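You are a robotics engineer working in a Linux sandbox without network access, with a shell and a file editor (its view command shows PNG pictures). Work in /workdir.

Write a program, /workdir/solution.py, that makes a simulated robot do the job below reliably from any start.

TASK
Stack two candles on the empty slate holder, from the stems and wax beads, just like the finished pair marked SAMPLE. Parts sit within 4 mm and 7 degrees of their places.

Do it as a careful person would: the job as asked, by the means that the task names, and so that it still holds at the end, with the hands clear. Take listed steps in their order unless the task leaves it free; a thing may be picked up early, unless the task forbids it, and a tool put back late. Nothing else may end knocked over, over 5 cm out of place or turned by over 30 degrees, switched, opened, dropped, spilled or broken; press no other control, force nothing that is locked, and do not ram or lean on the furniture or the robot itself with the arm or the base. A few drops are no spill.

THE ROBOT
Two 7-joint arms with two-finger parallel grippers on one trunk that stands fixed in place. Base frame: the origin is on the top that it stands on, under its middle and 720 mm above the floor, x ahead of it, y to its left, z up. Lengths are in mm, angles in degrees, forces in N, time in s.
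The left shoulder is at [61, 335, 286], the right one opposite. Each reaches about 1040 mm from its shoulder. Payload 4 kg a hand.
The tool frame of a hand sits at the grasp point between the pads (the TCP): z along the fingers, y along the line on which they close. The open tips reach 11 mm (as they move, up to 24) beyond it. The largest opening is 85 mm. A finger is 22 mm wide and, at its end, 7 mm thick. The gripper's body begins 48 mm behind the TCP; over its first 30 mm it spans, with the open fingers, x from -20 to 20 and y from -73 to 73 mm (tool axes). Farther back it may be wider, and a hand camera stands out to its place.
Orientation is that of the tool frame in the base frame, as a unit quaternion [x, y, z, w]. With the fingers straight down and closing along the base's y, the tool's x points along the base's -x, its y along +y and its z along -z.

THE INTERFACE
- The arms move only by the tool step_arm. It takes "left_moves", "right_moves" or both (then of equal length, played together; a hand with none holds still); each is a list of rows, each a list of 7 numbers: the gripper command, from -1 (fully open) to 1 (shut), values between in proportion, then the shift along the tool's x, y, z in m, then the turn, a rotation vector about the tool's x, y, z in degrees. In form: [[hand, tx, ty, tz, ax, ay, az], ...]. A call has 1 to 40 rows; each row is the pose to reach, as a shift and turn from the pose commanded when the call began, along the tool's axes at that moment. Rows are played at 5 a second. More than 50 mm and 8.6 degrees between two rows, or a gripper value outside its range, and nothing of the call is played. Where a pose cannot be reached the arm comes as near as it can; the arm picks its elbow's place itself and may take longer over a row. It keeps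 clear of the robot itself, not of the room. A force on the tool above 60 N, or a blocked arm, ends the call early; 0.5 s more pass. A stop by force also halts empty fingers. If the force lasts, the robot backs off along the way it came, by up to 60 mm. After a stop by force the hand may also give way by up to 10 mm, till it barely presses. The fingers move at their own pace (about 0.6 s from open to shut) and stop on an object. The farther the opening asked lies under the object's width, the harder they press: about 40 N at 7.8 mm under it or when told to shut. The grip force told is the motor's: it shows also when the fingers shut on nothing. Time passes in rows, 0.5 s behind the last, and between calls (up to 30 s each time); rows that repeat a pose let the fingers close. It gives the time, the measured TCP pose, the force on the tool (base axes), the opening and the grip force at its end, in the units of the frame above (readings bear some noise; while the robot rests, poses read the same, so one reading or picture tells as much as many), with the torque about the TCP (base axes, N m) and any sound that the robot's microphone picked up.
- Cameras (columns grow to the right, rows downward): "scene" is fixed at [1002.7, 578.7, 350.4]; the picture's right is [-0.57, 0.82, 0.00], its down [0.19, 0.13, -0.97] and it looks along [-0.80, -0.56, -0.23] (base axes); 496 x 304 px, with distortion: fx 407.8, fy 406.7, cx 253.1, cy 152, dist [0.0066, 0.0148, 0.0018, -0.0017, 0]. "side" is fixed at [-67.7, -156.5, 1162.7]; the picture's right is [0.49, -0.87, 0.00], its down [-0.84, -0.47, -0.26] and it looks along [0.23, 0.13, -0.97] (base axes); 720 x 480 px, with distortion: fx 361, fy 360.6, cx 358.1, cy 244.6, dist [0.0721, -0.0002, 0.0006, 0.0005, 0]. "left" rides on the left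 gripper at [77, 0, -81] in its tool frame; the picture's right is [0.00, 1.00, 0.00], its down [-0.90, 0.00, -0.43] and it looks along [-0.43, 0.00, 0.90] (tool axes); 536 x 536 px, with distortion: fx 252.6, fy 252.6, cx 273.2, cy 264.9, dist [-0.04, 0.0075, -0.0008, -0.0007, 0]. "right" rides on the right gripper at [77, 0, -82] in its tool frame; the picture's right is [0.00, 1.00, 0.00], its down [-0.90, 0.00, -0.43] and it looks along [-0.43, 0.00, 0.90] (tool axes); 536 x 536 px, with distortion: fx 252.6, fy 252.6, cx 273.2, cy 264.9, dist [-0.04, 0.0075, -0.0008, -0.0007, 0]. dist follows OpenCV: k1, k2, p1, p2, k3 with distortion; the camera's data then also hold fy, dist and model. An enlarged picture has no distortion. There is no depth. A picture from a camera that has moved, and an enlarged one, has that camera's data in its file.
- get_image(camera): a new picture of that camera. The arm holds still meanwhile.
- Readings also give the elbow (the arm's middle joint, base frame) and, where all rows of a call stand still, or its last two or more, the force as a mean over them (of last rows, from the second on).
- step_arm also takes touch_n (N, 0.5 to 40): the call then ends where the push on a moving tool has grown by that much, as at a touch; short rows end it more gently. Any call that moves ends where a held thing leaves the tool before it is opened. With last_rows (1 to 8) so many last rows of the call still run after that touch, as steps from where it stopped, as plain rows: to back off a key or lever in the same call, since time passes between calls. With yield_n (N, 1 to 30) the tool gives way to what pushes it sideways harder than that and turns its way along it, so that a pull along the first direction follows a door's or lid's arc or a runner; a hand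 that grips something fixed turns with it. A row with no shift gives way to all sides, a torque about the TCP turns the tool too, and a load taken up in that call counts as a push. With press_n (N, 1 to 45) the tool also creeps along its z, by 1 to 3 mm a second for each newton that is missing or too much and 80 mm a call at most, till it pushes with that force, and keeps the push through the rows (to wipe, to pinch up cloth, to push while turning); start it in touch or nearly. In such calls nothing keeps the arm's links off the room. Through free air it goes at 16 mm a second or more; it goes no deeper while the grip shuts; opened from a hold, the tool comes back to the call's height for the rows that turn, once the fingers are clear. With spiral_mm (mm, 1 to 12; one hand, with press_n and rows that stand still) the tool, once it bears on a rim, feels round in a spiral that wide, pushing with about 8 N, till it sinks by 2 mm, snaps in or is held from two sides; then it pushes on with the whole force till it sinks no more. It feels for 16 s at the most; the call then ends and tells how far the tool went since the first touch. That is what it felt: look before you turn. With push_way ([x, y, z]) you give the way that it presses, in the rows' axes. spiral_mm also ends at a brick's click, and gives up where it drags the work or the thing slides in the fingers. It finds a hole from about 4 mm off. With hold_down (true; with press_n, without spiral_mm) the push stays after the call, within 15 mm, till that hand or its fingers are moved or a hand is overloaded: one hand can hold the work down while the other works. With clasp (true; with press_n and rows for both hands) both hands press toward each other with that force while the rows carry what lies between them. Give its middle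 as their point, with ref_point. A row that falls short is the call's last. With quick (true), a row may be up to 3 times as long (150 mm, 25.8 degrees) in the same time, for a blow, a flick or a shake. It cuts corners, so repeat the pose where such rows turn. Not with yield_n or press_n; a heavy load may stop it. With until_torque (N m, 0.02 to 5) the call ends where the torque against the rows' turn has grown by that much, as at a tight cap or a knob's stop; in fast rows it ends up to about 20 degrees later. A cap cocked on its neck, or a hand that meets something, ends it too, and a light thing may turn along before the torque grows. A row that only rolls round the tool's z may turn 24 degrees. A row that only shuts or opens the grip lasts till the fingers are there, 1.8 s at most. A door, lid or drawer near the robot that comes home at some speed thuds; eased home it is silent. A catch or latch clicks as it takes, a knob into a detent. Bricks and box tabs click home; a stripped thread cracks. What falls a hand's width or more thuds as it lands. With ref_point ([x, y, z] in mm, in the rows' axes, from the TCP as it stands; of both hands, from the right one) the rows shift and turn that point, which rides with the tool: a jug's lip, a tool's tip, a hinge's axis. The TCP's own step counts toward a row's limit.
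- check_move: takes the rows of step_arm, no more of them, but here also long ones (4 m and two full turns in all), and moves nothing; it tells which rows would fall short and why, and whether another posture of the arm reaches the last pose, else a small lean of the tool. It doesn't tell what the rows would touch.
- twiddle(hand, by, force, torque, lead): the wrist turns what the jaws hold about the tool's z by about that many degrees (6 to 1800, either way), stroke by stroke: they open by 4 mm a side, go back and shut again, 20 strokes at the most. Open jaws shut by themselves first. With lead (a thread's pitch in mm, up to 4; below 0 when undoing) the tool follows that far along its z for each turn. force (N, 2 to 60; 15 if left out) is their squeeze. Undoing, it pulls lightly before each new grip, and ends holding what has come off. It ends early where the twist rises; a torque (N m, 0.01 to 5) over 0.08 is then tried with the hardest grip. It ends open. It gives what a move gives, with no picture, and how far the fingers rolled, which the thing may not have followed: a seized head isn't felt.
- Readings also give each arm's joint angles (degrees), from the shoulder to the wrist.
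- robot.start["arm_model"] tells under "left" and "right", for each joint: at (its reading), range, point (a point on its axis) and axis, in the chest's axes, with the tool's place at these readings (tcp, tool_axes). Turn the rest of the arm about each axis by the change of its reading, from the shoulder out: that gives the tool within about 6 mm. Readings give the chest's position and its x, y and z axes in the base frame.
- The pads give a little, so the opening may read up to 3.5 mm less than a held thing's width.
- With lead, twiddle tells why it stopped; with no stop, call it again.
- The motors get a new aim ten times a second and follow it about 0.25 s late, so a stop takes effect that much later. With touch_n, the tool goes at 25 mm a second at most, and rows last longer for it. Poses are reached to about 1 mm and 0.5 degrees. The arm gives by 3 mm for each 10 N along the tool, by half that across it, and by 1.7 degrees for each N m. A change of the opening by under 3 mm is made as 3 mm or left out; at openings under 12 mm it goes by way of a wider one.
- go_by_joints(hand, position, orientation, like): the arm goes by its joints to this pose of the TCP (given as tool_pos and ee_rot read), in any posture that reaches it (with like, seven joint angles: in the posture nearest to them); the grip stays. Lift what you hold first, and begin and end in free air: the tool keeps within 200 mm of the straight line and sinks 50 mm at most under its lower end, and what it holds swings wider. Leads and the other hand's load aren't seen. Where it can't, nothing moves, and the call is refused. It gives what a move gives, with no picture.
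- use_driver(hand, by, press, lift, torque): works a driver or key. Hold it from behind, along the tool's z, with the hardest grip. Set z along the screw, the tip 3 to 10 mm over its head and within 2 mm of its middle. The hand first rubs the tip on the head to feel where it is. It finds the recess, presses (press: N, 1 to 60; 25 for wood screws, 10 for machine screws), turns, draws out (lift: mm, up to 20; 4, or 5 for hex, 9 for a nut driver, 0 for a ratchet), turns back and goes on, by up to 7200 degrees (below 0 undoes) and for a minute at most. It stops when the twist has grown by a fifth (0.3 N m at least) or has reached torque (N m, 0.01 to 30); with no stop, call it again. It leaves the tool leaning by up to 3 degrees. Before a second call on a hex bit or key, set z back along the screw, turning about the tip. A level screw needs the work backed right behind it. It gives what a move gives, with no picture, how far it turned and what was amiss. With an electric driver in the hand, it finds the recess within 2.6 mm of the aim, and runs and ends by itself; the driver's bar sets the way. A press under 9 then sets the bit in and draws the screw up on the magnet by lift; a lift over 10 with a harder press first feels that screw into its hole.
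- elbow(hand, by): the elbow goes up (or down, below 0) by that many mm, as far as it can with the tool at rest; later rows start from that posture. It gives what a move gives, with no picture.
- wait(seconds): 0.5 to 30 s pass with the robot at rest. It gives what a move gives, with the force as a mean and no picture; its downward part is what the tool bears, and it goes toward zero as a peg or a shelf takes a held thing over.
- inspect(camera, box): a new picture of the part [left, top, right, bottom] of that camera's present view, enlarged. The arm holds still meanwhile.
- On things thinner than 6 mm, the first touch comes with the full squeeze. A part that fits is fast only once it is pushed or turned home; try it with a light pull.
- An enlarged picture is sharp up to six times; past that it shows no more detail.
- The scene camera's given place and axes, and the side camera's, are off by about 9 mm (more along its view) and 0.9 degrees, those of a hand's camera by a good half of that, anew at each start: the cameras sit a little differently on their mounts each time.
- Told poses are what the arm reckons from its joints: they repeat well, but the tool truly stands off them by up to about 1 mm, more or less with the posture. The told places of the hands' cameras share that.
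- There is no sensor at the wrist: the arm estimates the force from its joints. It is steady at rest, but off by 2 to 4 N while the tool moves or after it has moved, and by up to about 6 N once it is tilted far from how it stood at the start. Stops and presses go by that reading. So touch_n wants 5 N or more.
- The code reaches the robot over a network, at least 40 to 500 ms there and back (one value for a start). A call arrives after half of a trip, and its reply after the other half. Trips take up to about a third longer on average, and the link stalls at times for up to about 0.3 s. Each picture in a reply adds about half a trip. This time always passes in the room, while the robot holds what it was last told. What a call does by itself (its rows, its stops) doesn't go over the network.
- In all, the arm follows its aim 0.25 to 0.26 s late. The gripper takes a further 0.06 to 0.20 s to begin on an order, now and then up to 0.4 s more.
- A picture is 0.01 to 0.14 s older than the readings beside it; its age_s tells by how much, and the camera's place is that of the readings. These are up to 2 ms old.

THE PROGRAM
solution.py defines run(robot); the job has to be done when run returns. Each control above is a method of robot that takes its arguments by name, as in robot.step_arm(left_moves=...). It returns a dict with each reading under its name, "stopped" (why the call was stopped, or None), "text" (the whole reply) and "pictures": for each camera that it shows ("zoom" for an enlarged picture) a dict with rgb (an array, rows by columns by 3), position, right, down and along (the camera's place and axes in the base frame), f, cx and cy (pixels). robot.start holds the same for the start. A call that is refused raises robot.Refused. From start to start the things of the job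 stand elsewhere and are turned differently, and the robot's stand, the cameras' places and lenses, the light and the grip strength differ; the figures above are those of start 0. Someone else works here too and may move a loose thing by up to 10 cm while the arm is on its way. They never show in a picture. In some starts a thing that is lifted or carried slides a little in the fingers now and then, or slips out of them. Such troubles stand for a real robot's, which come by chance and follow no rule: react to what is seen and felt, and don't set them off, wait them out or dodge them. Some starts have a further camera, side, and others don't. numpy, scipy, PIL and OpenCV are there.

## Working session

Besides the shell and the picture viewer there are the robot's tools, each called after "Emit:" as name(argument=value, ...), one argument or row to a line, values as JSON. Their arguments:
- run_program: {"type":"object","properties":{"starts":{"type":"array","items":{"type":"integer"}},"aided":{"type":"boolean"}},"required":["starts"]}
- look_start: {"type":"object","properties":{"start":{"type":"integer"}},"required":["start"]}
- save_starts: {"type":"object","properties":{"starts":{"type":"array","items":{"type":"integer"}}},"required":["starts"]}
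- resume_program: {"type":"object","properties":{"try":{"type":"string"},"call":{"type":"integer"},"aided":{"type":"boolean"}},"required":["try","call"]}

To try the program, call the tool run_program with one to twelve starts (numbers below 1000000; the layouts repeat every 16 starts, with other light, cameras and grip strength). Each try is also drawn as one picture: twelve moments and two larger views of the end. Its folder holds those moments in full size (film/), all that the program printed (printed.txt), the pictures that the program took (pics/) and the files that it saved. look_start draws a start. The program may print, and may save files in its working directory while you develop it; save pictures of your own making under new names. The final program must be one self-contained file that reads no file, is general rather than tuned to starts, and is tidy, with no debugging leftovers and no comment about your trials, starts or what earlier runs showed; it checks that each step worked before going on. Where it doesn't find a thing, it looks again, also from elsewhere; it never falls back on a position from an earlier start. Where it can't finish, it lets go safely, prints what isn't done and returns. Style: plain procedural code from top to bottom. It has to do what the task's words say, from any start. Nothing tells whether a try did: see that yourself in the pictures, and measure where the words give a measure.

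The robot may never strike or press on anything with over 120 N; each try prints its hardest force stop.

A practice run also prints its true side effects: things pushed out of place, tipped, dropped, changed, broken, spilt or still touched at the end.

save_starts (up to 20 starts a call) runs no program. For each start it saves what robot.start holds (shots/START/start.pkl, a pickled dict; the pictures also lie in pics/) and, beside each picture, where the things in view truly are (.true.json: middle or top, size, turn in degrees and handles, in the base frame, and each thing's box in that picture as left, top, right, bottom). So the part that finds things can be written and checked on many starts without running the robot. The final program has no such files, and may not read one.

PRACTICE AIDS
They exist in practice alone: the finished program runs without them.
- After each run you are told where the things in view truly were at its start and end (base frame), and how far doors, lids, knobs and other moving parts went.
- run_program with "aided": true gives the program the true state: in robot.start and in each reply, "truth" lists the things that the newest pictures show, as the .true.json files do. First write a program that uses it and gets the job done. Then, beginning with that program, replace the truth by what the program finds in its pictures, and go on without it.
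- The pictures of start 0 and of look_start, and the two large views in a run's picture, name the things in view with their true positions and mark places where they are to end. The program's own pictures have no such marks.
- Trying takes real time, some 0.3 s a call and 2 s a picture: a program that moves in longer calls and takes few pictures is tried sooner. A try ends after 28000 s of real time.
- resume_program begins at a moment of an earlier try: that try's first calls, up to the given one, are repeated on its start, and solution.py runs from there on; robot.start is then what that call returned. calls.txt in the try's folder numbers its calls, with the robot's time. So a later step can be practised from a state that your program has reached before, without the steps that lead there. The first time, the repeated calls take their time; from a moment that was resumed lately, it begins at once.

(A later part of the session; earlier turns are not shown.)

```bash
cd /workdir && cat src/30_see.py src/35_find.py
```

```text
# ---------------------------------------------------------------- pictures

def make_view(job, hand, picture):
    """A picture without distortion or colour cast, with its camera's data."""
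    rgb = np.asarray(picture["rgb"], np.float32) / 255
    if "dist" in picture:
        lens = np.array([[picture["f"], 0, picture["cx"]], [0, picture["fy"], picture["cy"]], [0, 0, 1]])
        square = np.array([[picture["f"], 0, picture["cx"]], [0, picture["f"], picture["cy"]], [0, 0, 1]])
        maps = cv2.initUndistortRectifyMap(lens, np.array(picture["dist"], float), None, square, rgb.shape[1::-1], cv2.CV_32FC1)
        rgb = cv2.remap(rgb, *maps, cv2.INTER_CUBIC, borderMode=cv2.BORDER_REPLICATE).clip(0, 1)
        hue, strength, value = cv2.split(cv2.cvtColor(cv2.blur(rgb, (5, 5)), cv2.COLOR_RGB2HSV))
        table = (abs(hue - 120) < 45) & (abs(strength - 0.18) < 0.11) & (value > 0.3)
        if table.mean() > 0.03:
            job["gain"][hand] = TABLE_COLOUR / np.median(rgb[table], 0)
    rgb = np.minimum(rgb * job["gain"][hand], job["gain"][hand].min()).astype(np.float32)
    view = dict(hand=hand, f=picture["f"], middle=np.array([picture["cx"], picture["cy"]]), slack=0.0, maps={},
                told=(np.array(picture["position"], float), np.column_stack([picture[key] for key in ("right", "down", "along")])),
                hsv=cv2.cvtColor(cv2.GaussianBlur(rgb, (0, 0), 0.8), cv2.COLOR_RGB2HSV),
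                lab=cv2.GaussianBlur(cv2.cvtColor(rgb / 1.5, cv2.COLOR_RGB2Lab), (0, 0), 0.6))
    set_mount(view, job["mount_error"][hand])
    view["free"] = np.ones(rgb.shape[:2], np.float32)
    p, R = tool_pose(job, hand)
    return behind(view, [p + part @ R.T for part in hand_parts(opening_of(job, hand))])


def behind(view, bodies):
    """The view without what these convex bodies cover."""
    free = view["free"].copy()
    for corners in bodies:
        cv2.fillConvexPoly(free, cv2.convexHull(project(view, corners).clip(-9999, 9999).astype(np.int32)), 0)
    return dict(view, free=free)


def unmasked(view):
    """The view with all of it counted as free, to see what is between the fingers."""
    return dict(view, free=np.ones_like(view["free"]))


def body_of(thing, spare=0.0):
    """Points all round a bead or a stem."""
    profile = [(radius + spare, z + np.sign(z) * spare) for radius, z in PROFILES[thing["kind"]]]
    return thing["centre"] + revolved(profile) @ thing["axes"].T


def take_view(job, hand):
    return make_view(job, hand, call(job, "get_image", camera=hand)["pictures"][hand])


def take_zoom(job, view, points):
    """An enlarged picture of the part of a view that holds the points."""
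    pixels, size = project(view, points), len(view["free"]) - 1
    pixels = pixels.clip(0, size)
    half = np.clip(np.ptp(pixels, axis=0).max() / 2 + 8, 45, size / 2)
    middle = np.clip((pixels.min(0) + pixels.max(0)) / 2, half, size - half)
    reply = call(job, "inspect", camera=view["hand"], box=[int(x) for x in (*(middle - half), *(middle + half))])
    return make_view(job, view["hand"], reply["pictures"]["zoom"])


def hand_parts(opening):
    """The parts of the hand that its camera sees, as corners of convex bodies."""
    gap, tip = opening / 2, tip_reach(opening)
    pad = box(12, 4.5, tip - 39, tip + 1) + [0, gap + 3.5, 0]
    bone = np.vstack([box(9, 5, tip - 39, tip - 14) + [0, gap + 9, 0], box(15, 9, tip - 50, tip - 36) + [0, gap + 15, 0]])
    link = np.vstack([box(21, 18, tip - 50, tip - 43) + [0, gap + 14, 0], box(24, 34, -100, -85) + [0, 41, 0]])
    return [part * [1, side, 1] for part in (pad, bone, link) for side in (-1, 1)] + [box(25, 40, -100, -48)]


def set_mount(view, error):
    """Corrects the told camera by the mount's error: a shift and a rotation vector in the camera's axes."""
    eye, axes = view["told"]
    view["eye"], view["axes"] = eye + axes @ error[:3], axes @ Rotation.from_rotvec(error[3:], degrees=True).as_matrix()


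def project(view, points):
    local = (points - view["eye"]) @ view["axes"]
    return view["middle"] + view["f"] * local[..., :2] / np.maximum(local[..., 2:], 1)


def cast(view, pixel, z):
    """The point at a height that a pixel shows."""
    way = view["axes"] @ np.append((pixel - view["middle"]) / view["f"], 1)
    return view["eye"] + way * (z - view["eye"][2]) / min(way[2], -0.05)


def sample(image, pixels):
    """The image at rows of pixels; zero outside of it."""
    return cv2.remap(image, np.clip(pixels, -9, 9999).astype(np.float32), None, cv2.INTER_LINEAR)


def likeness(view, colour):
    """For each pixel, from 0 to 1, how well it fits a colour of the palette."""
    if colour not in view["maps"]:
        hue, strength, value = cv2.split(view["hsv"])
        hues, strengths, values = PALETTE[colour]
        off_hue = abs((hue - np.mean(hues) + 180) % 360 - 180) - (hues[1] - hues[0]) / 2
        off = [off_hue * np.clip(strength - 0.05, 0, 0.25) / 2]
        off += [np.maximum(low - x, x - high) / 0.08 for x, (low, high) in ((strength, strengths), (value, values))]
        view["maps"][colour] = (255.5 - 255 * np.maximum.reduce(off).clip(0, 1)).astype(np.uint8)
    return view["maps"][colour] * np.float32(1 / 255)


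# ---------------------------------------------------------------- fitting shapes to edges

def ring(radius, z, count=48, x=0.0):
    """Points and tangents of a level circle."""
    angles = np.arange(count) * 2 * np.pi / count
    cos, sin, zero = np.cos(angles), np.sin(angles), np.zeros(count)
    return np.column_stack([x + radius * cos, radius * sin, zero + z, -sin, cos, zero])


def revolved(profile):
    return np.vstack([ring(1.0014 * radius, z)[:, :3] for radius, z in profile])


def box(long, wide, bottom, top):
    return np.array([[x, y, z] for x in (-long, long) for y in (-wide, wide) for z in (bottom, top)], float)


def outline(points, eye, count):
    """Evenly spread points and tangents on the outline of a convex body, as seen from the eye."""
    local = (points - eye) @ frame_of(unit(eye - points.mean(0)))
    flat = local[:, :2] / np.maximum(-local[:, 2:], 1) * 1000
    hull = cv2.convexHull(flat.astype(np.float32), returnPoints=False)[:, 0]
    loop = np.append(hull, hull[0])
    way = np.append(0, np.cumsum(norm(np.diff(flat[loop], axis=0)) + 1e-9))
    at = (np.arange(count) + 0.5) / count * way[-1]
    k = np.searchsorted(way, at) - 1
    along = points[loop[k + 1]] - points[loop[k]]
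    return np.hstack([points[loop[k]] + along * ((at - way[k]) / (way[k + 1] - way[k]))[:, None], unit(along)])


def contours(thing, eye, fine):
    """The edges that a thing shows to an eye in its own frame, in groups: points with tangents, and colour if an outline."""
    if thing["kind"] == "board":
        return [(outline(box(*BOARD, 0, BOARD_TOP), eye, 120), "board")]
    if thing["kind"] == "holder":
        groups = [(outline(box(SLATE[0] - 0.3, SLATE[1] - 0.3, 1, SLATE_TOP - 1), eye, 110), "slate")]
        for x, parts in zip((-SOCKET_X, SOCKET_X), thing["stacks"]):
            radii = [SOCKET_RADIUS, 6.0][:max(2 - len(parts), 0)]
            groups += [(np.vstack([ring(radius, SOCKET_TOP, 24, x) for radius in radii]), None)] if radii else []
        return groups
    if thing["kind"] == "stem":
        body = [(radius, max(z, thing["hidden"] - STEM_LENGTH / 2)) for radius, z in PROFILES["stem"]]
        sides, tip = outline(revolved(body), eye, 90), np.vstack([ring(*body[-1], 16), ring(*WICK[-1], 10)])
        if thing["hidden"]:
            return [(sides, "cream")] + [(tip, None)] * int(fine)
        lying, foot = bearing(thing) == "lying", outline(revolved(body[:3]), eye, 120)
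        tip = outline(revolved(WICK), eye, 24) if lying or eye[2] < STEM_LENGTH / 2 + 10 else tip
        ends = np.vstack([tip, foot[foot[:, 2] < body[1][1] + 0.1]])
        return [(sides, "pale cream" if lying else "shaded cream"), (ends, None)]
    profile, up = PROFILES[thing["kind"]], np.sign(eye[2])
    groups = [(outline(revolved(profile), eye, 72), thing["name"])]
    profile = profile[::-1] if up > 0 else profile
    z, rim = profile[0][1], profile[int(thing["kind"] == "disc")]
    if abs(eye[2] - z) > 0.3 * norm(eye) and not fine:
        groups.append((ring(BORE, z, 28), None))
    elif abs(eye[2] - z) > 0.3 * norm(eye):
        face = [ring(BORE + 1, z, 28), ring(BORE, z - up, 28)] + [ring(*rim, 36)] * (thing["kind"] != "saucer")
        far = ring(BORE, up - z, 40)
        crossing = far[:, :2] + (eye[:2] - far[:, :2]) * 2 * (z - up) / (eye[2] - far[0, 2])
        far = far[norm(crossing) < BORE - 0.5]
        groups += [(np.vstack(face), None)] + [(far, None)] * (len(far) > 8)
    return groups


def find_edges(view, pixels, normals, free, colour, reach):
    """Along each normal: the way in pixels to the edge that best agrees with the others, and its contrast."""
    half = round(3.5 * reach) + 4
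    steps = np.arange(-half - 5, half + 6) / 2
    lines = pixels[:, None] + normals[:, None] * steps[:, None]
    lab = sum(sample(view["lab"], lines + normals[:, None, ::-1] * [k, -k]) for k in (-1, 0, 1)) / 3
    contrast = norm(lab[:, 6:-4] - lab[:, 4:-6] + lab[:, 7:-3] - lab[:, 3:-7]) / 2
    peak = (contrast >= np.roll(contrast, 1, 1)) & (contrast > np.roll(contrast, -1, 1))
    worth = (peak * contrast ** 2 / (contrast ** 2 + 6) * (1 + contrast / 60) * free[:, None]).astype(np.float32)
    if colour:
        like = sample(likeness(view, colour), lines)
        worth *= 0.4 + np.maximum(like[:, :-10] - like[:, 10:], 0)
    grid = np.linspace(-1, 1, 11)
    shifts = np.stack(np.meshgrid(grid, grid, [-0.3, -0.15, 0, 0.15, 0.3]), -1).reshape(-1, 3)
    expected = 2 * reach * (shifts[:, :2] @ normals.T + shifts[:, 2:]) + half
    blur, rows = max(0.35 * reach, 1.2), np.arange(len(pixels))
    spread = cv2.GaussianBlur(worth, (0, 1), blur)
    votes = spread[rows, expected.round().astype(int)].sum(1) * (1 - 0.12 * (shifts ** 2 @ [1, 1, 8]))
    near = worth * np.exp(-((np.arange(2 * half + 1) - expected[votes.argmax(), :, None]) / (2 * blur)) ** 2)
    k = near[:, 1:-1].argmax(1) + 1
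    before, top, after = (contrast[rows, k + i] for i in (-1, 0, 1))
    way = (k - half + np.clip(0.5 * (after - before) / np.maximum(2 * top - before - after, 1e-6), -0.5, 0.5)) / 2
    return way, top * (near[rows, k] > 0.01)


def fit(views, thing, freedom, reach, pivot=0.0):
    """The thing, moved till its contours lie on edges, with the share of them that do.

    Freedom is how far it may be off along x, y, z (mm) and about them (degrees); reach is how far edges are sought (mm).
    The fit also allows for edges that bleed, and for views that are off by their slack (mm)."""
    freedom = np.array([*freedom, 0.4, 0.8, *np.repeat([view["slack"] for view in views], 2)])
    thing, moved = dict(thing), np.zeros(len(freedom))
    for span in np.append(np.geomspace(reach, 0.4, 6), 0.4):
        centre, axes = thing["centre"], thing["axes"]
        hinge, rows, found = centre + axes[:, 2] * pivot, [], ([], [])
        for k, view in enumerate(views):
            scale = view["f"] / max((centre - view["eye"]) @ view["axes"][:, 2], 40)
            width, slip = np.clip(span * scale, 1.6, 30), scale * np.eye(2 * len(views))[2 * k:2 * k + 2]
            view = dict(view, middle=view["middle"] + slip @ (moved * freedom)[8:])
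            for edge, colour in contours(thing, (view["eye"] - centre) @ axes, scale > 2.6):
                at, inner = centre + edge[:, :3] @ axes.T, int(colour is None)
                pixels, local = project(view, at), (at - view["eye"]) @ view["axes"]
                normals = unit(project(view, at + 0.1 * edge[:, 3:] @ axes.T) - pixels)[:, ::-1] * [-1, 1]
                free = sample(view["free"], pixels[None])[0] > 0.99
                way, contrast = find_edges(view, pixels + normals * (moved * freedom)[6 + inner], normals, free, colour, width)
                pull = np.column_stack([normals, -(normals * local[:, :2]).sum(1) / local[:, 2]]) @ view["axes"].T
                pull *= view["f"] / local[:, 2:]
                bleed = np.tile(np.eye(2)[inner], (len(at), 1))
                change = np.column_stack([pull, np.radians(np.cross(at - hinge, pull)), bleed, normals @ slip, way]) / width
                rows.append(np.column_stack([change, np.clip((contrast - 0.5) / 2, 0, 1)]))
                found[inner].append(np.where(free, (contrast > 1.2) & (abs(way) < max(0.9, 0.25 * scale)), np.nan))
        rows, step = np.vstack(rows), 0 * moved
        J, way = rows[:, :-2] * freedom, rows[:, -2]
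        for spread in (2.0, 1.0, 0.6, 0.4, 0.4):
            weight = 4 * rows[:, -1] / (1 + ((way - J @ step) / spread) ** 2) ** 2
            step = np.linalg.solve((J.T * weight) @ J + np.eye(len(step)), (J.T * weight) @ way - moved)
        moved += step
        spin = Rotation.from_rotvec((step * freedom)[3:6], degrees=True).as_matrix()
        thing.update(centre=hinge + spin @ (centre - hinge) + (step * freedom)[:3], axes=spin @ axes)
    outer, inner = (np.concatenate(flags + [[]]) for flags in found)
    shares = [np.nanmean(flags) for flags in (outer, inner) if np.isfinite(flags).sum() > 9] or [0.0]
    coloured, free = sum(colour_share(view, thing) for view in views)
    return dict(thing, seen=np.isfinite(outer).mean(), outer=shares[0], inner=shares[-1], colour=coloured / max(free, 1))


def turned_about(thing, hinge, spin):
    return dict(thing, centre=hinge + spin @ (thing["centre"] - hinge), axes=spin @ thing["axes"])


def leanings(thing, degrees, count, pivot=0.0):
    """The thing leaning by so much towards several sides, about a point on its axis."""
    hinge = thing["centre"] + thing["axes"][:, 2] * pivot
    return [turned_about(thing, hinge, turn(thing["axes"] @ side[:3], degrees)) for side in ring(1.0, 0.0, count)]


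def colour_share(view, thing):
    """How much of what shows of a thing has its colour."""
    edge, colour = contours(thing, (view["eye"] - thing["centre"]) @ thing["axes"], False)[0]
    if thing["kind"] == "stem":
        points = np.linspace(thing["hidden"] - STEM_LENGTH / 2 + 3, PROFILES["stem"][2][1], 20)[None, :, None] * UP
    else:
        points = np.array([0.55, 0.8])[:, None, None] * edge[:, :3]
    pixels = project(view, thing["centre"] + points @ thing["axes"].T)
    free = sample(view["free"], pixels)
    return np.array([(sample(likeness(view, colour), pixels) * free).sum(), free.sum()])


def grade(thing):
    return thing["outer"] + thing["inner"] + 0.5 * thing["colour"]


def trusted(thing):
    """Whether a fit has found enough of the thing's edges and colour; nearly all edges will do where glare hides the colour."""
    seen, outer, inner, colour = LEAST_SHARES.get(thing["kind"], LEAST_SHARES["bead"])
    coloured = thing["colour"] > colour or min(thing["outer"], thing["inner"]) > 0.88
    return thing["seen"] > seen and thing["outer"] > outer and thing["inner"] > inner and coloured


def best_fit(views, guesses, freedom, reach, pivot=0.0):
    """The best of the fits from several guesses, or None if none can be trusted."""
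    fits = []
    for guess in guesses:
        fits.append(fit(views, guess, freedom, reach, pivot))
        if trusted(fits[-1]) and min(fits[-1]["outer"], fits[-1]["inner"] + 0.4 * bool(guess.get("hidden"))) > 0.85:
            break
    return max(filter(trusted, fits), key=grade, default=None)


# ---------------------------------------------------------------- finding things

def from_above(view, image, z):
    """The image laid onto the level grid at a height."""
    lens = np.array([[view["f"], 0, view["middle"][0]], [0, view["f"], view["middle"][1]], [0, 0, 1]])
    plane = view["axes"].T @ np.column_stack([[CELL, 0, 0], [0, CELL, 0], np.append(GRID[0, 0], z) - view["eye"]])
    laid = cv2.warpPerspective(image * view["free"], lens @ plane, GRID.shape[1::-1], flags=cv2.INTER_LINEAR | cv2.WARP_INVERSE_MAP)
    cells = np.arange(len(GRID), dtype=np.float32)
    return laid * (plane[2, 0] * cells + plane[2, 1] * cells[:, None] + plane[2, 2] > 20)


def match_footprint(image, long, wide, rounding, heading=0.0, border=12.0):
    """How well a footprint is filled and its border is empty, at each place of the grid."""
    size = int((np.hypot(long, wide) + rounding + border) / CELL)
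    steps = np.arange(-size, size + 1) * CELL
    x, y = np.moveaxis(np.stack(np.meshgrid(steps, steps), -1) @ turn(UP, heading)[:2, :2], 2, 0)
    out = np.hypot(np.maximum(abs(x) - long, 0), np.maximum(abs(y) - wide, 0)) - rounding
    inside, around = out <= 0, (out > 3) & (out < border)
    return cv2.filter2D(image, -1, (inside / inside.sum() - around / around.sum()).astype(np.float32))


def peaks(score, count, least, spacing):
    """The best places of the grid on the table, with their cells."""
    score, found = score * ON_TABLE, []
    while len(found) < count and score.max() > least:
        cell = np.unravel_index(score.argmax(), score.shape)
        found.append((GRID[cell], cell))
        score = score * (norm(GRID - GRID[cell]) > spacing)
    return found


def new_thing(name, kind, place, z, axes=np.eye(3), **more):
    return dict(name=name, kind=kind, centre=np.append(place[:2], z), axes=axes, **more)


def by_sample(job, view, place):
    """Whether the line of sight to a place passes through a candle of the sample."""
    line = np.array([cast(view, project(view, place), z)[:2] for z in np.arange(SOCKET_TOP, CANDLE_TOP, 8)])
    return any(norm(line - candle["place"]).min() < 26 for candle in job["sample"])


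def spot_bead(job, view, name):
    """The bead of this colour, standing about upright anywhere in the view, or None."""
    radius, height = SIZES[KINDS[name]]
    score = match_footprint(from_above(view, likeness(view, name), 0.7 * height + 3), 0, 0, radius, border=14)
    fits = []
    for place, _ in peaks(score, 3, 0.2, 25):
        guess = new_thing(name, KINDS[name], place, height / 2 + 3)
        rough = fit([view], guess, [20, 20, 3, 10, 10, 0], 8)
        if rough["outer"] > 0.5 and rough["colour"] > 0.25 and not by_sample(job, view, guess["centre"]):
            fits.append(best_fit([view], [rough] + leanings(guess, 15, 4), [20, 20, 3, 10, 10, 0], 4))
    return max((bead for bead in fits if bead and grade(bead) > SURE_GRADE), key=grade, default=None)


def spot_slabs(job, views, kind, count, **more):
    """The best boards or slate holders in the views together."""
    colour, half, z = ("board", BOARD, BOARD_TOP) if kind == "board" else ("slate", SLATE, SLATE_TOP)
    laid = sum(from_above(view, likeness(view, colour), z) for view in views)
    laid /= np.maximum(sum(from_above(view, 1.0, z) for view in views), 1)
    headings = np.arange(0, 180, 6)
    scores = np.array([match_footprint(laid, *half, 0, heading) for heading in headings])
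    guesses = [new_thing(kind, kind, place, 0, turn(UP, headings[scores[:, row, column].argmax()]), **more)
               for place, (row, column) in peaks(scores.max(0), count + 2, 0.25, 2 * half[1])]
    fits = [fit(shown(views, guess), guess, [20, 20, 1, 0, 0, 8], 10) for guess in guesses if shown(views, guess)]
    fits = [slab for slab in fits if trusted(slab) and not any(norm(slab["centre"][:2] - candle["place"]) < 85 for candle in job["sample"])]
    return sorted(fits, key=grade, reverse=True)[:count]


def shown(views, thing):
    """The views with a free line of sight to a good part of the thing."""
    half = dict(board=BOARD, holder=SLATE).get(thing["kind"], (0, 0))
    points = thing["centre"] + np.array([[x * half[0], y * half[1], 0] for x in (-0.8, -0.3, 0.3, 0.8) for y in (-0.8, 0.8)]) @ thing["axes"].T

    def free_share(view):
        lines = points[:, None] + UP * 20 + (view["eye"] - points)[:, None] * np.linspace(0, 0.9, 15)[:, None]
        clear = gap_to_frame(np.concatenate([lines, np.zeros((len(points), 15, 1))], 2)) > 0
        return (clear * sample(view["free"], project(view, points)[None])[0]).mean()

    return [view for view in views if free_share(view) > 0.35]


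def sockets_of(holder):
    return holder["centre"] + np.array([[-SOCKET_X, 0, SOCKET_TOP], [SOCKET_X, 0, SOCKET_TOP]]) @ holder["axes"].T


def spot_columns(views, colours, share, radius, count, least):
    """Places where something tall stands, with no colour counted for more than a share of its height."""
    heights, laid, seen = np.arange(42, 140, 12), 0, 1
    for view in views:
        for colour in colours:
            laid = laid + np.minimum(np.mean([from_above(view, likeness(view, colour), z) for z in heights], 0), share)
        seen = seen + from_above(view, 1.0, 90)
    return [place for place, _ in peaks(match_footprint(laid / seen, 0, 0, radius, border=radius + 10), count, least, 60)]


def spot_stems(views):
    """The stems that stand in the boards' blocks."""
    guesses = [new_thing("stem", "stem", place, BOARD_TOP + STEM_LENGTH / 2, hidden=BLOCK_TOP - BOARD_TOP)
               for place in spot_columns(views, ["cream"], 1, STEM_RADIUS, 4, 0.12)]
    fits = [fit(shown(views, guess), guess, [10, 10, 0.5, 1, 1, 0], 6) for guess in guesses if len(shown(views, guess)) > 1]
    return sorted(filter(trusted, fits), key=grade, reverse=True)


def spot_clutter(views, known):
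    """Blocks around whatever else covers the table, and the cells where the table is bare."""
    bare = np.max([from_above(view, likeness(view, "table"), 0) for view in views], 0) > 0.5
    seen = sum(from_above(view, 1.0, 0) for view in views) > 0.5
    cells = np.concatenate([GRID, np.zeros(GRID.shape[:2] + (2,))], 2)[:, :, None]
    covered = (seen & ~bare & (gap_to_blocks(cells, known) > 25)).astype(np.uint8)
    covered = cv2.morphologyEx(covered, cv2.MORPH_OPEN, np.ones((5, 5), np.uint8))
    count, labels = cv2.connectedComponents(covered)
    blocks = []
    for patch in (labels == label for label in range(1, count)):
        if ON_TABLE[patch].all() and 800 < patch.sum() * CELL ** 2 < 80000:
            middle, size, heading = cv2.minAreaRect(GRID[patch].astype(np.float32))
            blocks.append([*middle, heading, size[0] / 2, size[1] / 2, 5, 0, CLUTTER_TOP])
    return blocks, bare


def agreeing(sightings):
    """The largest group of sightings (view, thing) that put the thing in one place; of equals, the latest."""
    groups = [[one for one in sightings if norm(one[1]["centre"] - thing["centre"]) < 22] for _, thing in sightings[::-1]]
    return max(groups, key=len, default=[])


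def calibrate(job, sightings):
    """Finds how the hand cameras sit on their mounts, from sightings (view, mark, pixel, height, its tolerance)."""
    marks = sorted({sighting[1] for sighting in sightings})
    guesses = [np.median([cast(view, pixel, z) for view, name, pixel, z, _ in sightings if name == mark], 0) for mark in marks]
    views = {id(view): view for view, *_ in sightings}.values()

    def misses(x):
        for view in views:
            set_mount(view, x[:6] if view["hand"] == "left" else x[6:12])
        places = dict(zip(marks, x[12:].reshape(-1, 3)))
        rows = [[*(project(view, places[mark]) - pixel) / 0.7, (places[mark][2] - z) / tolerance]
                for view, mark, pixel, z, tolerance in sightings]
        return np.append(rows, x[:12] / np.tile([6, 6, 6, 0.6, 0.6, 0.6], 2))

    x = np.concatenate([job["mount_error"]["left"], job["mount_error"]["right"], *guesses])
    for loss in ("soft_l1", "cauchy"):
        x = least_squares(misses, x, loss=loss, f_scale=1.5, xtol=1e-4).x
    job["mount_error"] = dict(left=x[:6], right=x[6:12])
```

```bash
cd /workdir && cat src/60_work.py
```

```text
# ---------------------------------------------------------------- keeping track of things

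def loose_names(job):
    taken = sum(job["holder"]["stacks"], []) + [held["name"] for held in job["held"].values() if held]
    return [name for name in (*STEMS, *KINDS) if name not in taken]


def at_rest(job, thing, way):
    """The thing, moved along a way to where it rests on the table, a board or the slate, if that is close."""
    points = body_of(thing)
    floors = [BOARD_TOP * over(board, BOARD, points, 2) for board in job["boards"]] + [SLATE_TOP * over(job["holder"], SLATE, points, 2)]
    gap = (points[:, 2] - np.max(floors, 0)).min()
    return dict(thing, centre=thing["centre"] - way * gap / way[2]) if abs(gap) < 4 else thing


def refit_slab(job, view, slab):
    """A board or the holder where a view shows it; None if that is not where it was, nor near there."""
    fits = [fit([view], slab, [6, 6, 0.5, 0, 0, 2], 4)]
    if not (trusted(fits[0]) and fits[0]["outer"] > 0.82 and fits[0]["inner"] > 0.7):
        more = {key: slab[key] for key in ("stacks", "blocks") if key in slab}
        for one in spot_slabs(job, [view], slab["kind"], 2, **more):
            clearer = one["seen"] > 0.5 and one["outer"] > max(fits[0]["outer"] + 0.05, 0.65) and grade(one) > grade(fits[0]) + 0.1
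            if clearer and norm(one["centre"] - slab["centre"]) < 125:
                fits.append(dict(one, axes=turn(UP, 180.0 * (one["axes"][:, 0] @ slab["axes"][:, 0] < 0)) @ one["axes"]))
    found = max(filter(trusted, fits), key=grade, default=None)
    return found and dict(found, centre=found["centre"] * [1, 1, 0])


def well_seen(view, thing):
    """Whether a thing is near enough, far enough below and far enough within a view to tell where it is."""
    way = thing["centre"] - view["eye"]
    return norm(way) < 560 and angle_between(way, -UP) < 60 and angle_between(way, view["axes"][:, 2]) < 40 and bool(shown([view], thing))


def refresh(job, view):
    """Brings the places of all things up to date with a view; tells whether it shows the holder."""
    holder_shown = False
    for slab in job["boards"] + [job["holder"]]:
        found = well_seen(view, slab) and refit_slab(job, view, slab)
        if found:
            if slab["kind"] == "board" and norm(found["centre"] - slab["centre"]) > 6:
                for name, thing in job["things"].items():
                    if over(slab, BOARD, thing["centre"]):
                        job["things"][name] = carried_by(seen_from(thing, slab["centre"], slab["axes"]), found["centre"], found["axes"])
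            slab.update(found)
            holder_shown = slab["kind"] == "holder"
    for name in [name for name in loose_names(job) if name in KINDS and name not in job["lost"]]:
        known = job["things"].get(name)
        found = known and shown([view], known) and best_fit([view], [known], [6, 6, 1.5, 2, 2, 0], 3)
        found = found or spot_bead(job, view, name)
        if found and well_seen(view, found) and (not known or 7 < norm(found["centre"] - known["centre"]) < 125):
            job["things"][name] = at_rest(job, found, found["centre"] - view["eye"])
    return holder_shown


def measure_loose(job, view, thing):
    """A loose part as an enlarged picture shows it, or None."""
    zoom = take_zoom(job, view, body_of(thing, 8))
    if bearing(thing) == "lying":
        return best_fit([view, zoom], [thing], [4, 4, 0.5, 1.5, 1.5, 3], 3)
    if bearing(thing) == "stem":
        return best_fit([view, zoom], [thing], [6, 6, 0.5, 1.5, 1.5, 0], 4, -STEM_LENGTH / 2)
    upright = dict(thing, axes=np.eye(3))
    found = best_fit([zoom], [thing, upright] + leanings(upright, 14, 6), [8, 8, 3, 8, 8, 0], 3)
    return found and at_rest(job, found, found["centre"] - view["eye"])


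def measure_held(job, hand, zoom, slides=(0, -4, 4, -8, -13)):
    """The part in the hand as an enlarged picture shows it, or None; a stem is sought at these slides along its length."""
    held, (p, R) = job["held"][hand], tool_pose(job, hand)
    guess = carried_by(held, p, R)
    if held["kind"] != "stem":
        slid = [dict(guess, centre=guess["centre"] + R @ shift) for shift in ([0, 0, 7], [7, 0, 0], [-7, 0, 0])]
        return best_fit([zoom], [guess] + slid + leanings(guess, 14, 6), [4, 4, 2.5, 4, 4, 0], 3)
    pinch, zoom = p + R[:, 2] * 15, unmasked(zoom)
    swung = [turned_about(guess, pinch, turn(R[:, 1], degrees)) for degrees in (0.0, -4.0, 4.0, -9.0, 9.0, -15.0, 15.0)]
    guesses = [dict(one, centre=one["centre"] + one["axes"][:, 2] * slide + R[:, 1] * aside)
               for slide in slides for aside in (0, -1.2, 1.2) for one in swung]
    fits = [fit([zoom], one, [1.5, 1.5, 2, 2, 2, 0], 3, (pinch - guess["centre"]) @ guess["axes"][:, 2]) for one in guesses]
    return max((one for one in fits if one["inner"] > 0.78 and min(one["outer"], one["colour"]) > 0.35),
               key=lambda one: grade(one) - norm(one["centre"] - guess["centre"]) / 40, default=None)


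def measure_stem(job, views, k):
    """The stem on a socket, leaning as the views show it, or None."""
    stem, pivot = candle_parts(job["holder"], k)[0], -STEM_LENGTH / 2
    guesses = [stem] + leanings(stem, 2.2, 6, pivot) + leanings(stem, 4.5, 10, pivot)
    return best_fit(views, guesses, [1, 1, 0.3, 3, 3, 0], 3, pivot)


def other_things(job):
    return [*job["things"].values(), *candle_parts(job["holder"], 0), *candle_parts(job["holder"], 1)]


def suspects(job, view, name):
    """Wherever the view shows a patch of a part's colour and size: the part as if it lay there."""
    view = behind(view, [body_of(thing, 3) for thing in other_things(job) if thing["kind"] == "stem"])
    if name in STEMS:
        laid, headings = from_above(view, likeness(view, "pale cream"), 10), np.arange(0, 180, 4.0)
        scores = np.array([match_footprint(laid, 62, 0, STEM_RADIUS, heading) for heading in headings])
        guesses = [new_thing(name, "stem", place, 10, frame_of(turn(UP, headings[scores[:, row, column].argmax()])[:, 0]), hidden=0)
                   for place, (row, column) in peaks(scores.max(0), 3, 0.3, 110)]
    else:
        score = match_footprint(from_above(view, likeness(view, name), 15), 0, 0, SIZES[KINDS[name]][0], border=14)
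        guesses = [new_thing(name, KINDS[name], place, 15) for place, _ in peaks(score, 3, 0.2, 25)]
    return [guess for guess in guesses if not by_sample(job, view, guess["centre"])
            and gap_to_blocks(np.append(guess["centre"], 0)[None], job["fixtures"] + FRAME_BLOCKS) > 0]


def pose_of(first, views, guess):
    """How a part lies that was suspected in a first view, as further views show it; or None."""
    heights = np.arange(5, 62, 5.0)
    if guess["kind"] == "stem":
        feet, tops = ([cast(first, project(first, end_of(guess, side)), z) for z in heights] for side in (-1, 1))
        guesses = [dict(guess, centre=(foot + top) / 2, axes=frame_of(unit(top - foot))) for foot in feet for top in tops]
    else:
        guesses = [dict(guess, centre=cast(first, project(first, guess["centre"]), z)) for z in heights]
    guess = max(guesses, key=lambda one: sum(colour_share(view, one)[0] for view in views))
    if guess["kind"] == "stem":
        guesses = [dict(guess, axes=guess["axes"] * [1, side, side]) for side in (1, -1)]
        guesses = [dict(one, centre=one["centre"] + one["axes"][:, 2] * shift) for one in guesses for shift in (-8, -4, 0, 4, 8, 12, 16)]
        return max(filter(trusted, [fit(views, one, [6, 6, 4, 4, 4, 4], 5) for one in guesses]), key=grade, default=None)
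    guess = dict(guess, centre=fit(views, guess, [10, 10, 6, 0, 0, 0], 8)["centre"])
    slants = [(25, 6), (55, 10), (88, 12)] + [(121, 10), (155, 5), (180, 1)] * (guess["kind"] == "cone")
    found = best_fit(views, sum([leanings(guess, degrees, count) for degrees, count in slants], [guess]), [5, 5, 5, 15, 15, 15], 5)
    return found and min(ways_up(found), key=tilt_of)


def examine(job, first, guess):
    """Looks closely from three sides at a suspected part; gives a list with the part as it lies, if it is that."""
    views, place = [], guess["centre"]
    for distance, heading in [(260, 0), (260, 120), (260, 240), (370, 60), (370, 180), (370, 300)]:
        for view in look_at(job, place, distance, heading, 28) if len(views) < 3 else []:
            if all(angle_between(view["eye"] - place, earlier["eye"] - place) > 15 for earlier in views):
                zoom = take_zoom(job, view, body_of(guess, 22))
                nearer = [thing for thing in other_things(job) if norm(thing["centre"] - view["eye"]) < norm(place - view["eye"])]
                views.append(behind(dict(zoom, slack=1.0), [body_of(thing) for thing in nearer]))
    found = len(views) > 1 and pose_of(first, views, guess)
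    return [dict(at_rest(job, found, UP), examined=True)] if found else []


def find_again(job, name):
    """Looks for a part round its last place and then all over the table; tells whether it was found."""
    failures = job["searches"].get(name, 0)
    aims = [(job["lost"][name] * [1, 1, 0], 370, heading, 14) for heading in (0, 120, 240)] if name in job["lost"] else []
    views, tried = [], []
    for aim in aims + sweep_aims(120 * failures) if failures < 2 else []:
        for view in look_at(job, *aim):
            views.append(view)
            refresh(job, view)
            taken = [thing["centre"] for thing in other_things(job) if thing["kind"] == "stem"]
            found = [dict(stem, name=name) for stem in (spot_stems(views) if name in STEMS else [])
                     if all(norm((stem["centre"] - place)[:2]) > 30 for place in taken)]
            guesses = [guess for guess in suspects(job, view, name) if all(norm(guess["centre"] - place) > 25 for place in tried)]
            if guesses and not found:
                tried.append(guesses[0]["centre"])
                found = examine(job, view, guesses[0])
                trace("! examined", guesses[0], *found)
            if found:
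                job["things"][name] = found[0]
                job["lost"].pop(name, None)
            if name in job["things"]:
                return True
    job["searches"][name] = failures + 1
    return False


# ---------------------------------------------------------------- taking and seating parts

def pick_up(job, plan):
    """Measures a part from above, takes it and lifts it; tells whether the hand holds it."""
    hand, thing, name = plan["hand"], plan["thing"], plan["thing"]["name"]
    job["tries"][name] -= 1
    set_opening(job, hand, plan["opening"])
    if not arrive(job, hand, plan):
        return False
    view = take_view(job, hand)
    refresh(job, view)
    if norm(job["things"][name]["centre"] - thing["centre"]) > 12:
        trace(name, "has moved")
        return False
    found = measure_loose(job, view, dict(thing, centre=job["things"][name]["centre"]))
    trace(name, hand, plan["lean"], "room %.2f" % plan["room"], "measured", found)
    coloured, free = colour_share(view, thing)
    found = found or (thing.get("examined") and (coloured > 0.4 * free or not shown([view], thing)) and thing)
    if not found:
        job["lost"][name] = job["things"].pop(name)["centre"]
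        return False
    job["things"][name], planned = dict(found, examined=False), plan
    plan = plan_grasp(job, hand, job["things"][name], plan["lean"], plan["rough"], plan)
    if plan is None or plan["room"] < planned["room"] - 0.45:
        return False
    glide(job, hand, [(plan["end"] + UP * 55, 8)], plan["R"])
    glide(job, hand, [(plan["end"] + UP * 10, 9), (plan["end"], 2.5)], plan["R"], touch_n=TOUCH)
    p, R = tool_pose(job, hand)
    trace("   down", p - plan["end"], job["now"]["stopped"])
    if norm(p - plan["end"]) < 3.5 and any(close_on(job, hand, thing["kind"], width, plan["opening"]) for width in plan["widths"]):
        del job["things"][name]
        held = seen_from(carried_by(plan["held"], plan["end"], plan["R"]), p, R)
        job["held"][hand], job["last grasp"] = dict(held, centre=held["centre"] * [1, 0, 1], hidden=0), plan
    glide(job, hand, [(p + UP * 30, 5), (p + UP * 75, 12)])
    trace("   held", opening_of(job, hand), "force", job["now"][hand + "_grip_force"], "asked", (1 - job["grip"][hand]) * 42.5)
    return not lost_hold(job, hand)


def pushed_up(job, hand):
    """How far the lightly held stem has been pushed up between the fingers, which is entered in its hold."""
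    view, (p, R) = take_view(job, hand), tool_pose(job, hand)
    stem = carried_by(job["held"][hand], p, R)
    zoom = take_zoom(job, view, np.vstack([body_of(stem, 6), body_of(stem, 6) + UP * 22]))
    found = measure_held(job, hand, zoom, (0, 4, 8, 13, 17, 21)) or stem
    trace("   pushed", found["centre"] - stem["centre"], found)
    job["held"][hand] = seen_from(found, p, R)
    return (found["centre"] - stem["centre"])[2]


def lower_onto(job, hand, entry, seat, drop):
    """Lowers the held part, upright, through the entry down to its seat; gives how far its foot stays above that."""
    held, (_, R) = job["held"][hand], tool_pose(job, hand)
    R = Rotation.align_vectors([UP], [R @ held["axes"][:, 2]])[0].as_matrix() @ R
    foot, goal = R @ end_of(held, -1), end_of(seat, -1)
    if held["kind"] == "stem":
        ways = [(entry - UP * 6, 1.5), (goal - UP * 3, 2)]
    else:
        centred = np.append(goal[:2], entry[2] - 30)
        ways = [(entry - UP * 21, 2.2), (centred, 3), (goal + UP * min(drop + 6, centred[2] - goal[2]), 12), (goal + UP * drop, 2)]
    if glide(job, hand, [(entry + UP * 8 - foot, 9)], R) and not lost_hold(job, hand):
        glide(job, hand, [(place - foot, step) for place, step in ways], R, touch_n=TOUCH)
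    above = (tool_pose(job, hand)[0] + foot - goal)[2]
    if drop + 4 < above < entry[2] - goal[2] - (8 if held["kind"] == "stem" else 24) and not lost_hold(job, hand):
        glide(job, hand, [(goal + UP * drop - foot, 3)], R, touch_n=TOUCH + 3)
        above = (tool_pose(job, hand)[0] + foot - goal)[2]
    return above + (pushed_up(job, hand) if held["kind"] == "stem" and not lost_hold(job, hand) else 0)


def past_held(job, view):
    """A fresh view without what the part in that hand covers."""
    held = job["held"][view["hand"]]
    return behind(view, [body_of(carried_by(held, *tool_pose(job, view["hand"])), 1.3)] if held else [])


def entry_region(job, k):
    """Points round the place where the next part enters at a socket: its mouth, or the tip of its stem."""
    return sockets_of(job["holder"])[k] + ring(STEM_PLAY + 6, CANDLE_TOP - SOCKET_TOP if job["holder"]["stacks"][k] else 0)[:, :3]


def measure_entry(job, views, k, holder_shown):
    """A list with the place where the next part enters at a socket; empty if the views do not show it."""
    if not job["holder"]["stacks"][k]:
        return [sockets_of(job["holder"])[k]] if holder_shown else []
    stem = measure_stem(job, views, k)
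    trace("   stem", stem)
    return [end_of(stem, 1)] if stem else []


def look_for_entry(job, hand, k):
    """The same as seen from farther off, where the hand hides less of the holder."""
    for heading in job["random"].permutation([0, 120, 240]):
        for view in look_at(job, job["holder"]["centre"] + UP * 40, 380, heading, 20, [hand]):
            if refresh(job, past_held(job, view)):
                zoom = take_zoom(job, view, entry_region(job, k))
                entries = measure_entry(job, [past_held(job, view), past_held(job, zoom)], k, True)
                if entries:
                    return entries
    return []


def seat_part(job, hand, k):
    """Puts the held stem into a socket or the held bead over its stem, and lets go; tells whether it did."""
    names, plan, seen_before, misses = job["holder"]["stacks"][k], None, [], 0
    for attempt in range(len(PROBES)):
        held = job["held"][hand]
        plan = held and (plan or plan_seating(job, hand, held, k))
        there = plan and arrive(job, hand, plan)
        if lost_hold(job, hand) or not plan:
            return False
        if not there:
            plan = None
            continue
        view, (p, R), socket = take_view(job, hand), tool_pose(job, hand), sockets_of(job["holder"])[k]
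        holder_shown = refresh(job, past_held(job, view))
        if norm(sockets_of(job["holder"])[k] - socket) > 5:
            trace("   holder has moved", holder_shown, job["holder"])
            plan, seen_before = None, []
            continue
        zoom = take_zoom(job, view, np.vstack([body_of(carried_by(held, p, R), 6), entry_region(job, k)]))
        found = measure_held(job, hand, zoom)
        trace("   in hand", found, "socket", sockets_of(job["holder"])[k], holder_shown, "drop", plan["drop"])
        part = found or carried_by(held, p, R)
        job["held"][hand] = seen_from(part, p, R)
        entries = measure_entry(job, [past_held(job, view), past_held(job, zoom)], k, holder_shown) or seen_before
        if not entries:
            seen_before = look_for_entry(job, hand, k)
        if not entries or tilt_of(part) > 12 or (not found and attempt < 2):
            plan = None
            continue
        seat = seated(job["holder"], k, names + [held["name"]])
        above = lower_onto(job, hand, entries[0] + [*PROBES[misses], 0], seat, plan["drop"])
        trace("   lowered", above, job["now"]["stopped"])
        home = not lost_hold(job, hand) and above < max(plan["drop"] + 5, CANDLE_TOP - end_of(seat, -1)[2] - 35 if names else 9)
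        if home:
            let_go(job, hand)
        clear = plan["start"] + UP * (0 if names or job["held"][hand] else 30)
        glide(job, hand, [(np.append(tool_pose(job, hand)[0][:2], clear[2]), 11), (clear, 14)])
        if job["held"][hand] is None:
            return check_seat(job, hand, k, seat)
        misses += 1
    return False


def check_seat(job, hand, k, seat):
    """Looks whether a part sits where it was let go, and enters it on its socket if so, else as fallen."""
    name, stack = seat["name"], job["holder"]["stacks"][k]
    job["lost"].pop(name, None)
    stack.append(name)
    for heading in (None, 0, 120, 240):
        for view in [take_view(job, hand)] if heading is None else look_at(job, seat["centre"], 280, heading, 40, [hand]):
            refresh(job, view)
            if name in STEMS:
                found = measure_stem(job, [view], k)
            else:
                found = fit([view], candle_parts(job["holder"], k)[-1], [5, 5, 2, 2, 2, 0], 5)
                found = found if found["outer"] > 0.45 and found["colour"] > 0.3 and norm(found["centre"] - seat["centre"]) < 12 else None
            trace("   check", found)
            if found:
                return True
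    job["lost"][stack.pop()] = seat["centre"] * [1, 1, 0]
    return False


def free_spots(job):
    """Places on the bare table with room all round, the roomiest near the holder first."""
    cells = np.concatenate([GRID, np.zeros(GRID.shape[:2] + (2,))], 2)[:, :, None]
    free = job["bare"] & ON_TABLE & (gap_to_blocks(cells, FRAME_BLOCKS + obstacles(job) + ground(job)[1:]) > 0)
    room = cv2.distanceTransform(free.astype(np.uint8), cv2.DIST_L2, 3) * CELL
    worth = (room > 42) * (np.minimum(room, 70) + 100 - norm(GRID - job["holder"]["centre"][:2]) / 12)
    return [place for place, _ in peaks(worth, 10, 0, 90)]


def plan_setting_down(job, hand, held, posture=None):
    """The best way to put a held bead on the bare table, as nearly upright as the hand can get it there; or None."""
    down, plans = -held["axes"][:, 2], []
    for lean in (52, 28):
        righted = dict(held, axes=turn(np.cross(down, UP), max(angle_between(down, UP) - lean, 0)) @ held["axes"])
        height = ((held["centre"] - body_of(held)) @ righted["axes"][:, 2]).max()
        for rank, spot in enumerate(free_spots(job)):
            plan = plan_placing(job, hand, righted, np.append(spot, height), 70, 0, posture=posture)
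            plans += [dict(plan, worth=plan["worth"] - rank / 10)] if plan else []
            if plan and plan["room"] > 0.8:
                break
        if plans:
            return max(plans, key=lambda plan: plan["worth"])
    return None


def set_down(job, hand):
    """Puts a held bead down gently in the open; a stem, or a bead that finds no room, goes back to where it was."""
    plans = [job["held"][hand]["name"] in KINDS and plan_setting_down(job, hand, job["held"][hand]), job["last grasp"]]
    plan = next((plan for plan in plans if plan and job["held"][hand] and arrive(job, hand, plan)), None)
    if not lost_hold(job, hand):
        held, (p, R) = job["held"][hand], tool_pose(job, hand)
        end = plan["end"] if plan else p - UP * body_of(carried_by(held, p, R))[:, 2].min()
        glide(job, hand, [(end + UP * 30, 10), (end, 2.5)], touch_n=TOUCH)
        job["lost"][held["name"]] = carried_by(held, *tool_pose(job, hand))["centre"]
        trace("! set down", held["name"], job["lost"][held["name"]], tool_pose(job, hand)[0] - end)
        let_go(job, hand)
        glide(job, hand, [(p, 10)])


def plan_clearing(job, name, rough):
    """A grasp from which a bead that cannot be seated directly can be set down in the open, or None."""
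    thing = job["things"][name]
    grasps = [plan_grasp(job, hand, one, lean, rough) for lean in CLEARING_LEANS["rough" if rough else bearing(thing)]
              for hand in HANDS for one in ([thing] if rough else ways_up(thing))]
    for grasp in sorted(filter(None, grasps), key=lambda grasp: max(abs(grasp["lean"]) - 50, 0) / 40 - grasp["worth"]):
        placing = plan_setting_down(job, grasp["hand"], grasp["held"], grasp["posture"])
        if placing and route_cost(job, grasp, placing) < np.inf:
            return grasp
    return None


# ---------------------------------------------------------------- the job

def next_parts(job):
    """What may be seated next, as (name, socket): the stems first, then each candle's beads from the bottom up."""
    stacks = job["holder"]["stacks"]
    stems = [(name, k) for name in STEMS for k in (0, 1) if not stacks[k] and name in loose_names(job)]
    return stems + [(order[len(stack) - 1], k) for k, (stack, order) in enumerate(zip(stacks, job["orders"])) if 0 < len(stack) <= len(order)]


def add_part(job):
    """One try at seating the next part, else at seeing it better or making room for it; tells whether going on is of use."""
    wanted = [(name, k) for name, k in next_parts(job) if job["tries"][name] and (name in job["things"] or find_again(job, name))]
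    for name, k in wanted:
        grasp = plan_transfer(job, name, k)
        if grasp:
            if pick_up(job, grasp):
                seat_part(job, grasp["hand"], k)
            return True
    for name, _ in wanted:
        if name in KINDS and not job["things"][name].get("examined"):
            trace("! no grasp", name, job["things"][name])
            job["lost"][name] = job["things"].pop(name)["centre"]
            return True
    places = np.array([job["things"][name]["centre"] for name, _ in wanted]).reshape(-1, 3)
    distances = {name: norm(places - bead["centre"]).min(initial=999) for name, bead in job["things"].items() if name in KINDS}
    for name in sorted(distances, key=distances.get):
        grasp = distances[name] < 100 and job["tries"][name] > 2 and (plan_clearing(job, name, False) or plan_clearing(job, name, True))
        if grasp:
            pick_up(job, grasp)
            return True
    return False


def new_job(robot):
    start = robot.start
    job = dict(robot=robot, now=start, random=np.random.default_rng(0), things={}, lost={}, searches={}, boards=[], sample=[],
               holder=None, orders=[], fixtures=[[0, 0, 0, 2000, 2000, 0, 0, CANDLE_TOP + 3]],
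               tries=dict.fromkeys((*STEMS, *KINDS), TRIES_PER_PART), arms={}, mounts={}, mount_error={}, gain={}, grip={}, held={}, trail={})
    for hand in HANDS:
        picture, (p, R) = start["pictures"][hand], tool_pose(job, hand)
        job["mounts"][hand] = (picture["position"] - p) @ R, R.T @ np.column_stack([picture[key] for key in ("right", "down", "along")])
        job["arms"][hand], job["mount_error"][hand], job["gain"][hand] = read_arm(start, hand), np.zeros(6), np.ones(3)
        job["grip"][hand], job["held"][hand], job["trail"][hand] = -1.0, None, []
    return job


def run(robot):
    job = new_job(robot)
    if survey(job):
        print("The sample shows, from the bottom up:", job["orders"])
        for _ in range(45):
            try:
                if not next_parts(job) or not add_part(job):
                    break
            except robot.Refused as refusal:
                print("A move was refused:", refusal)
            for hand in HANDS:
                if job["held"][hand]:
                    set_down(job, hand)
        left = loose_names(job)
        print("Not done, these parts are not seated: " + ", ".join(left) if left else "Both candles are stacked.")
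    else:
        print("Not done: the sample could not be read or the empty holder was not found.")
    for hand in HANDS:
        park(job, hand)
```

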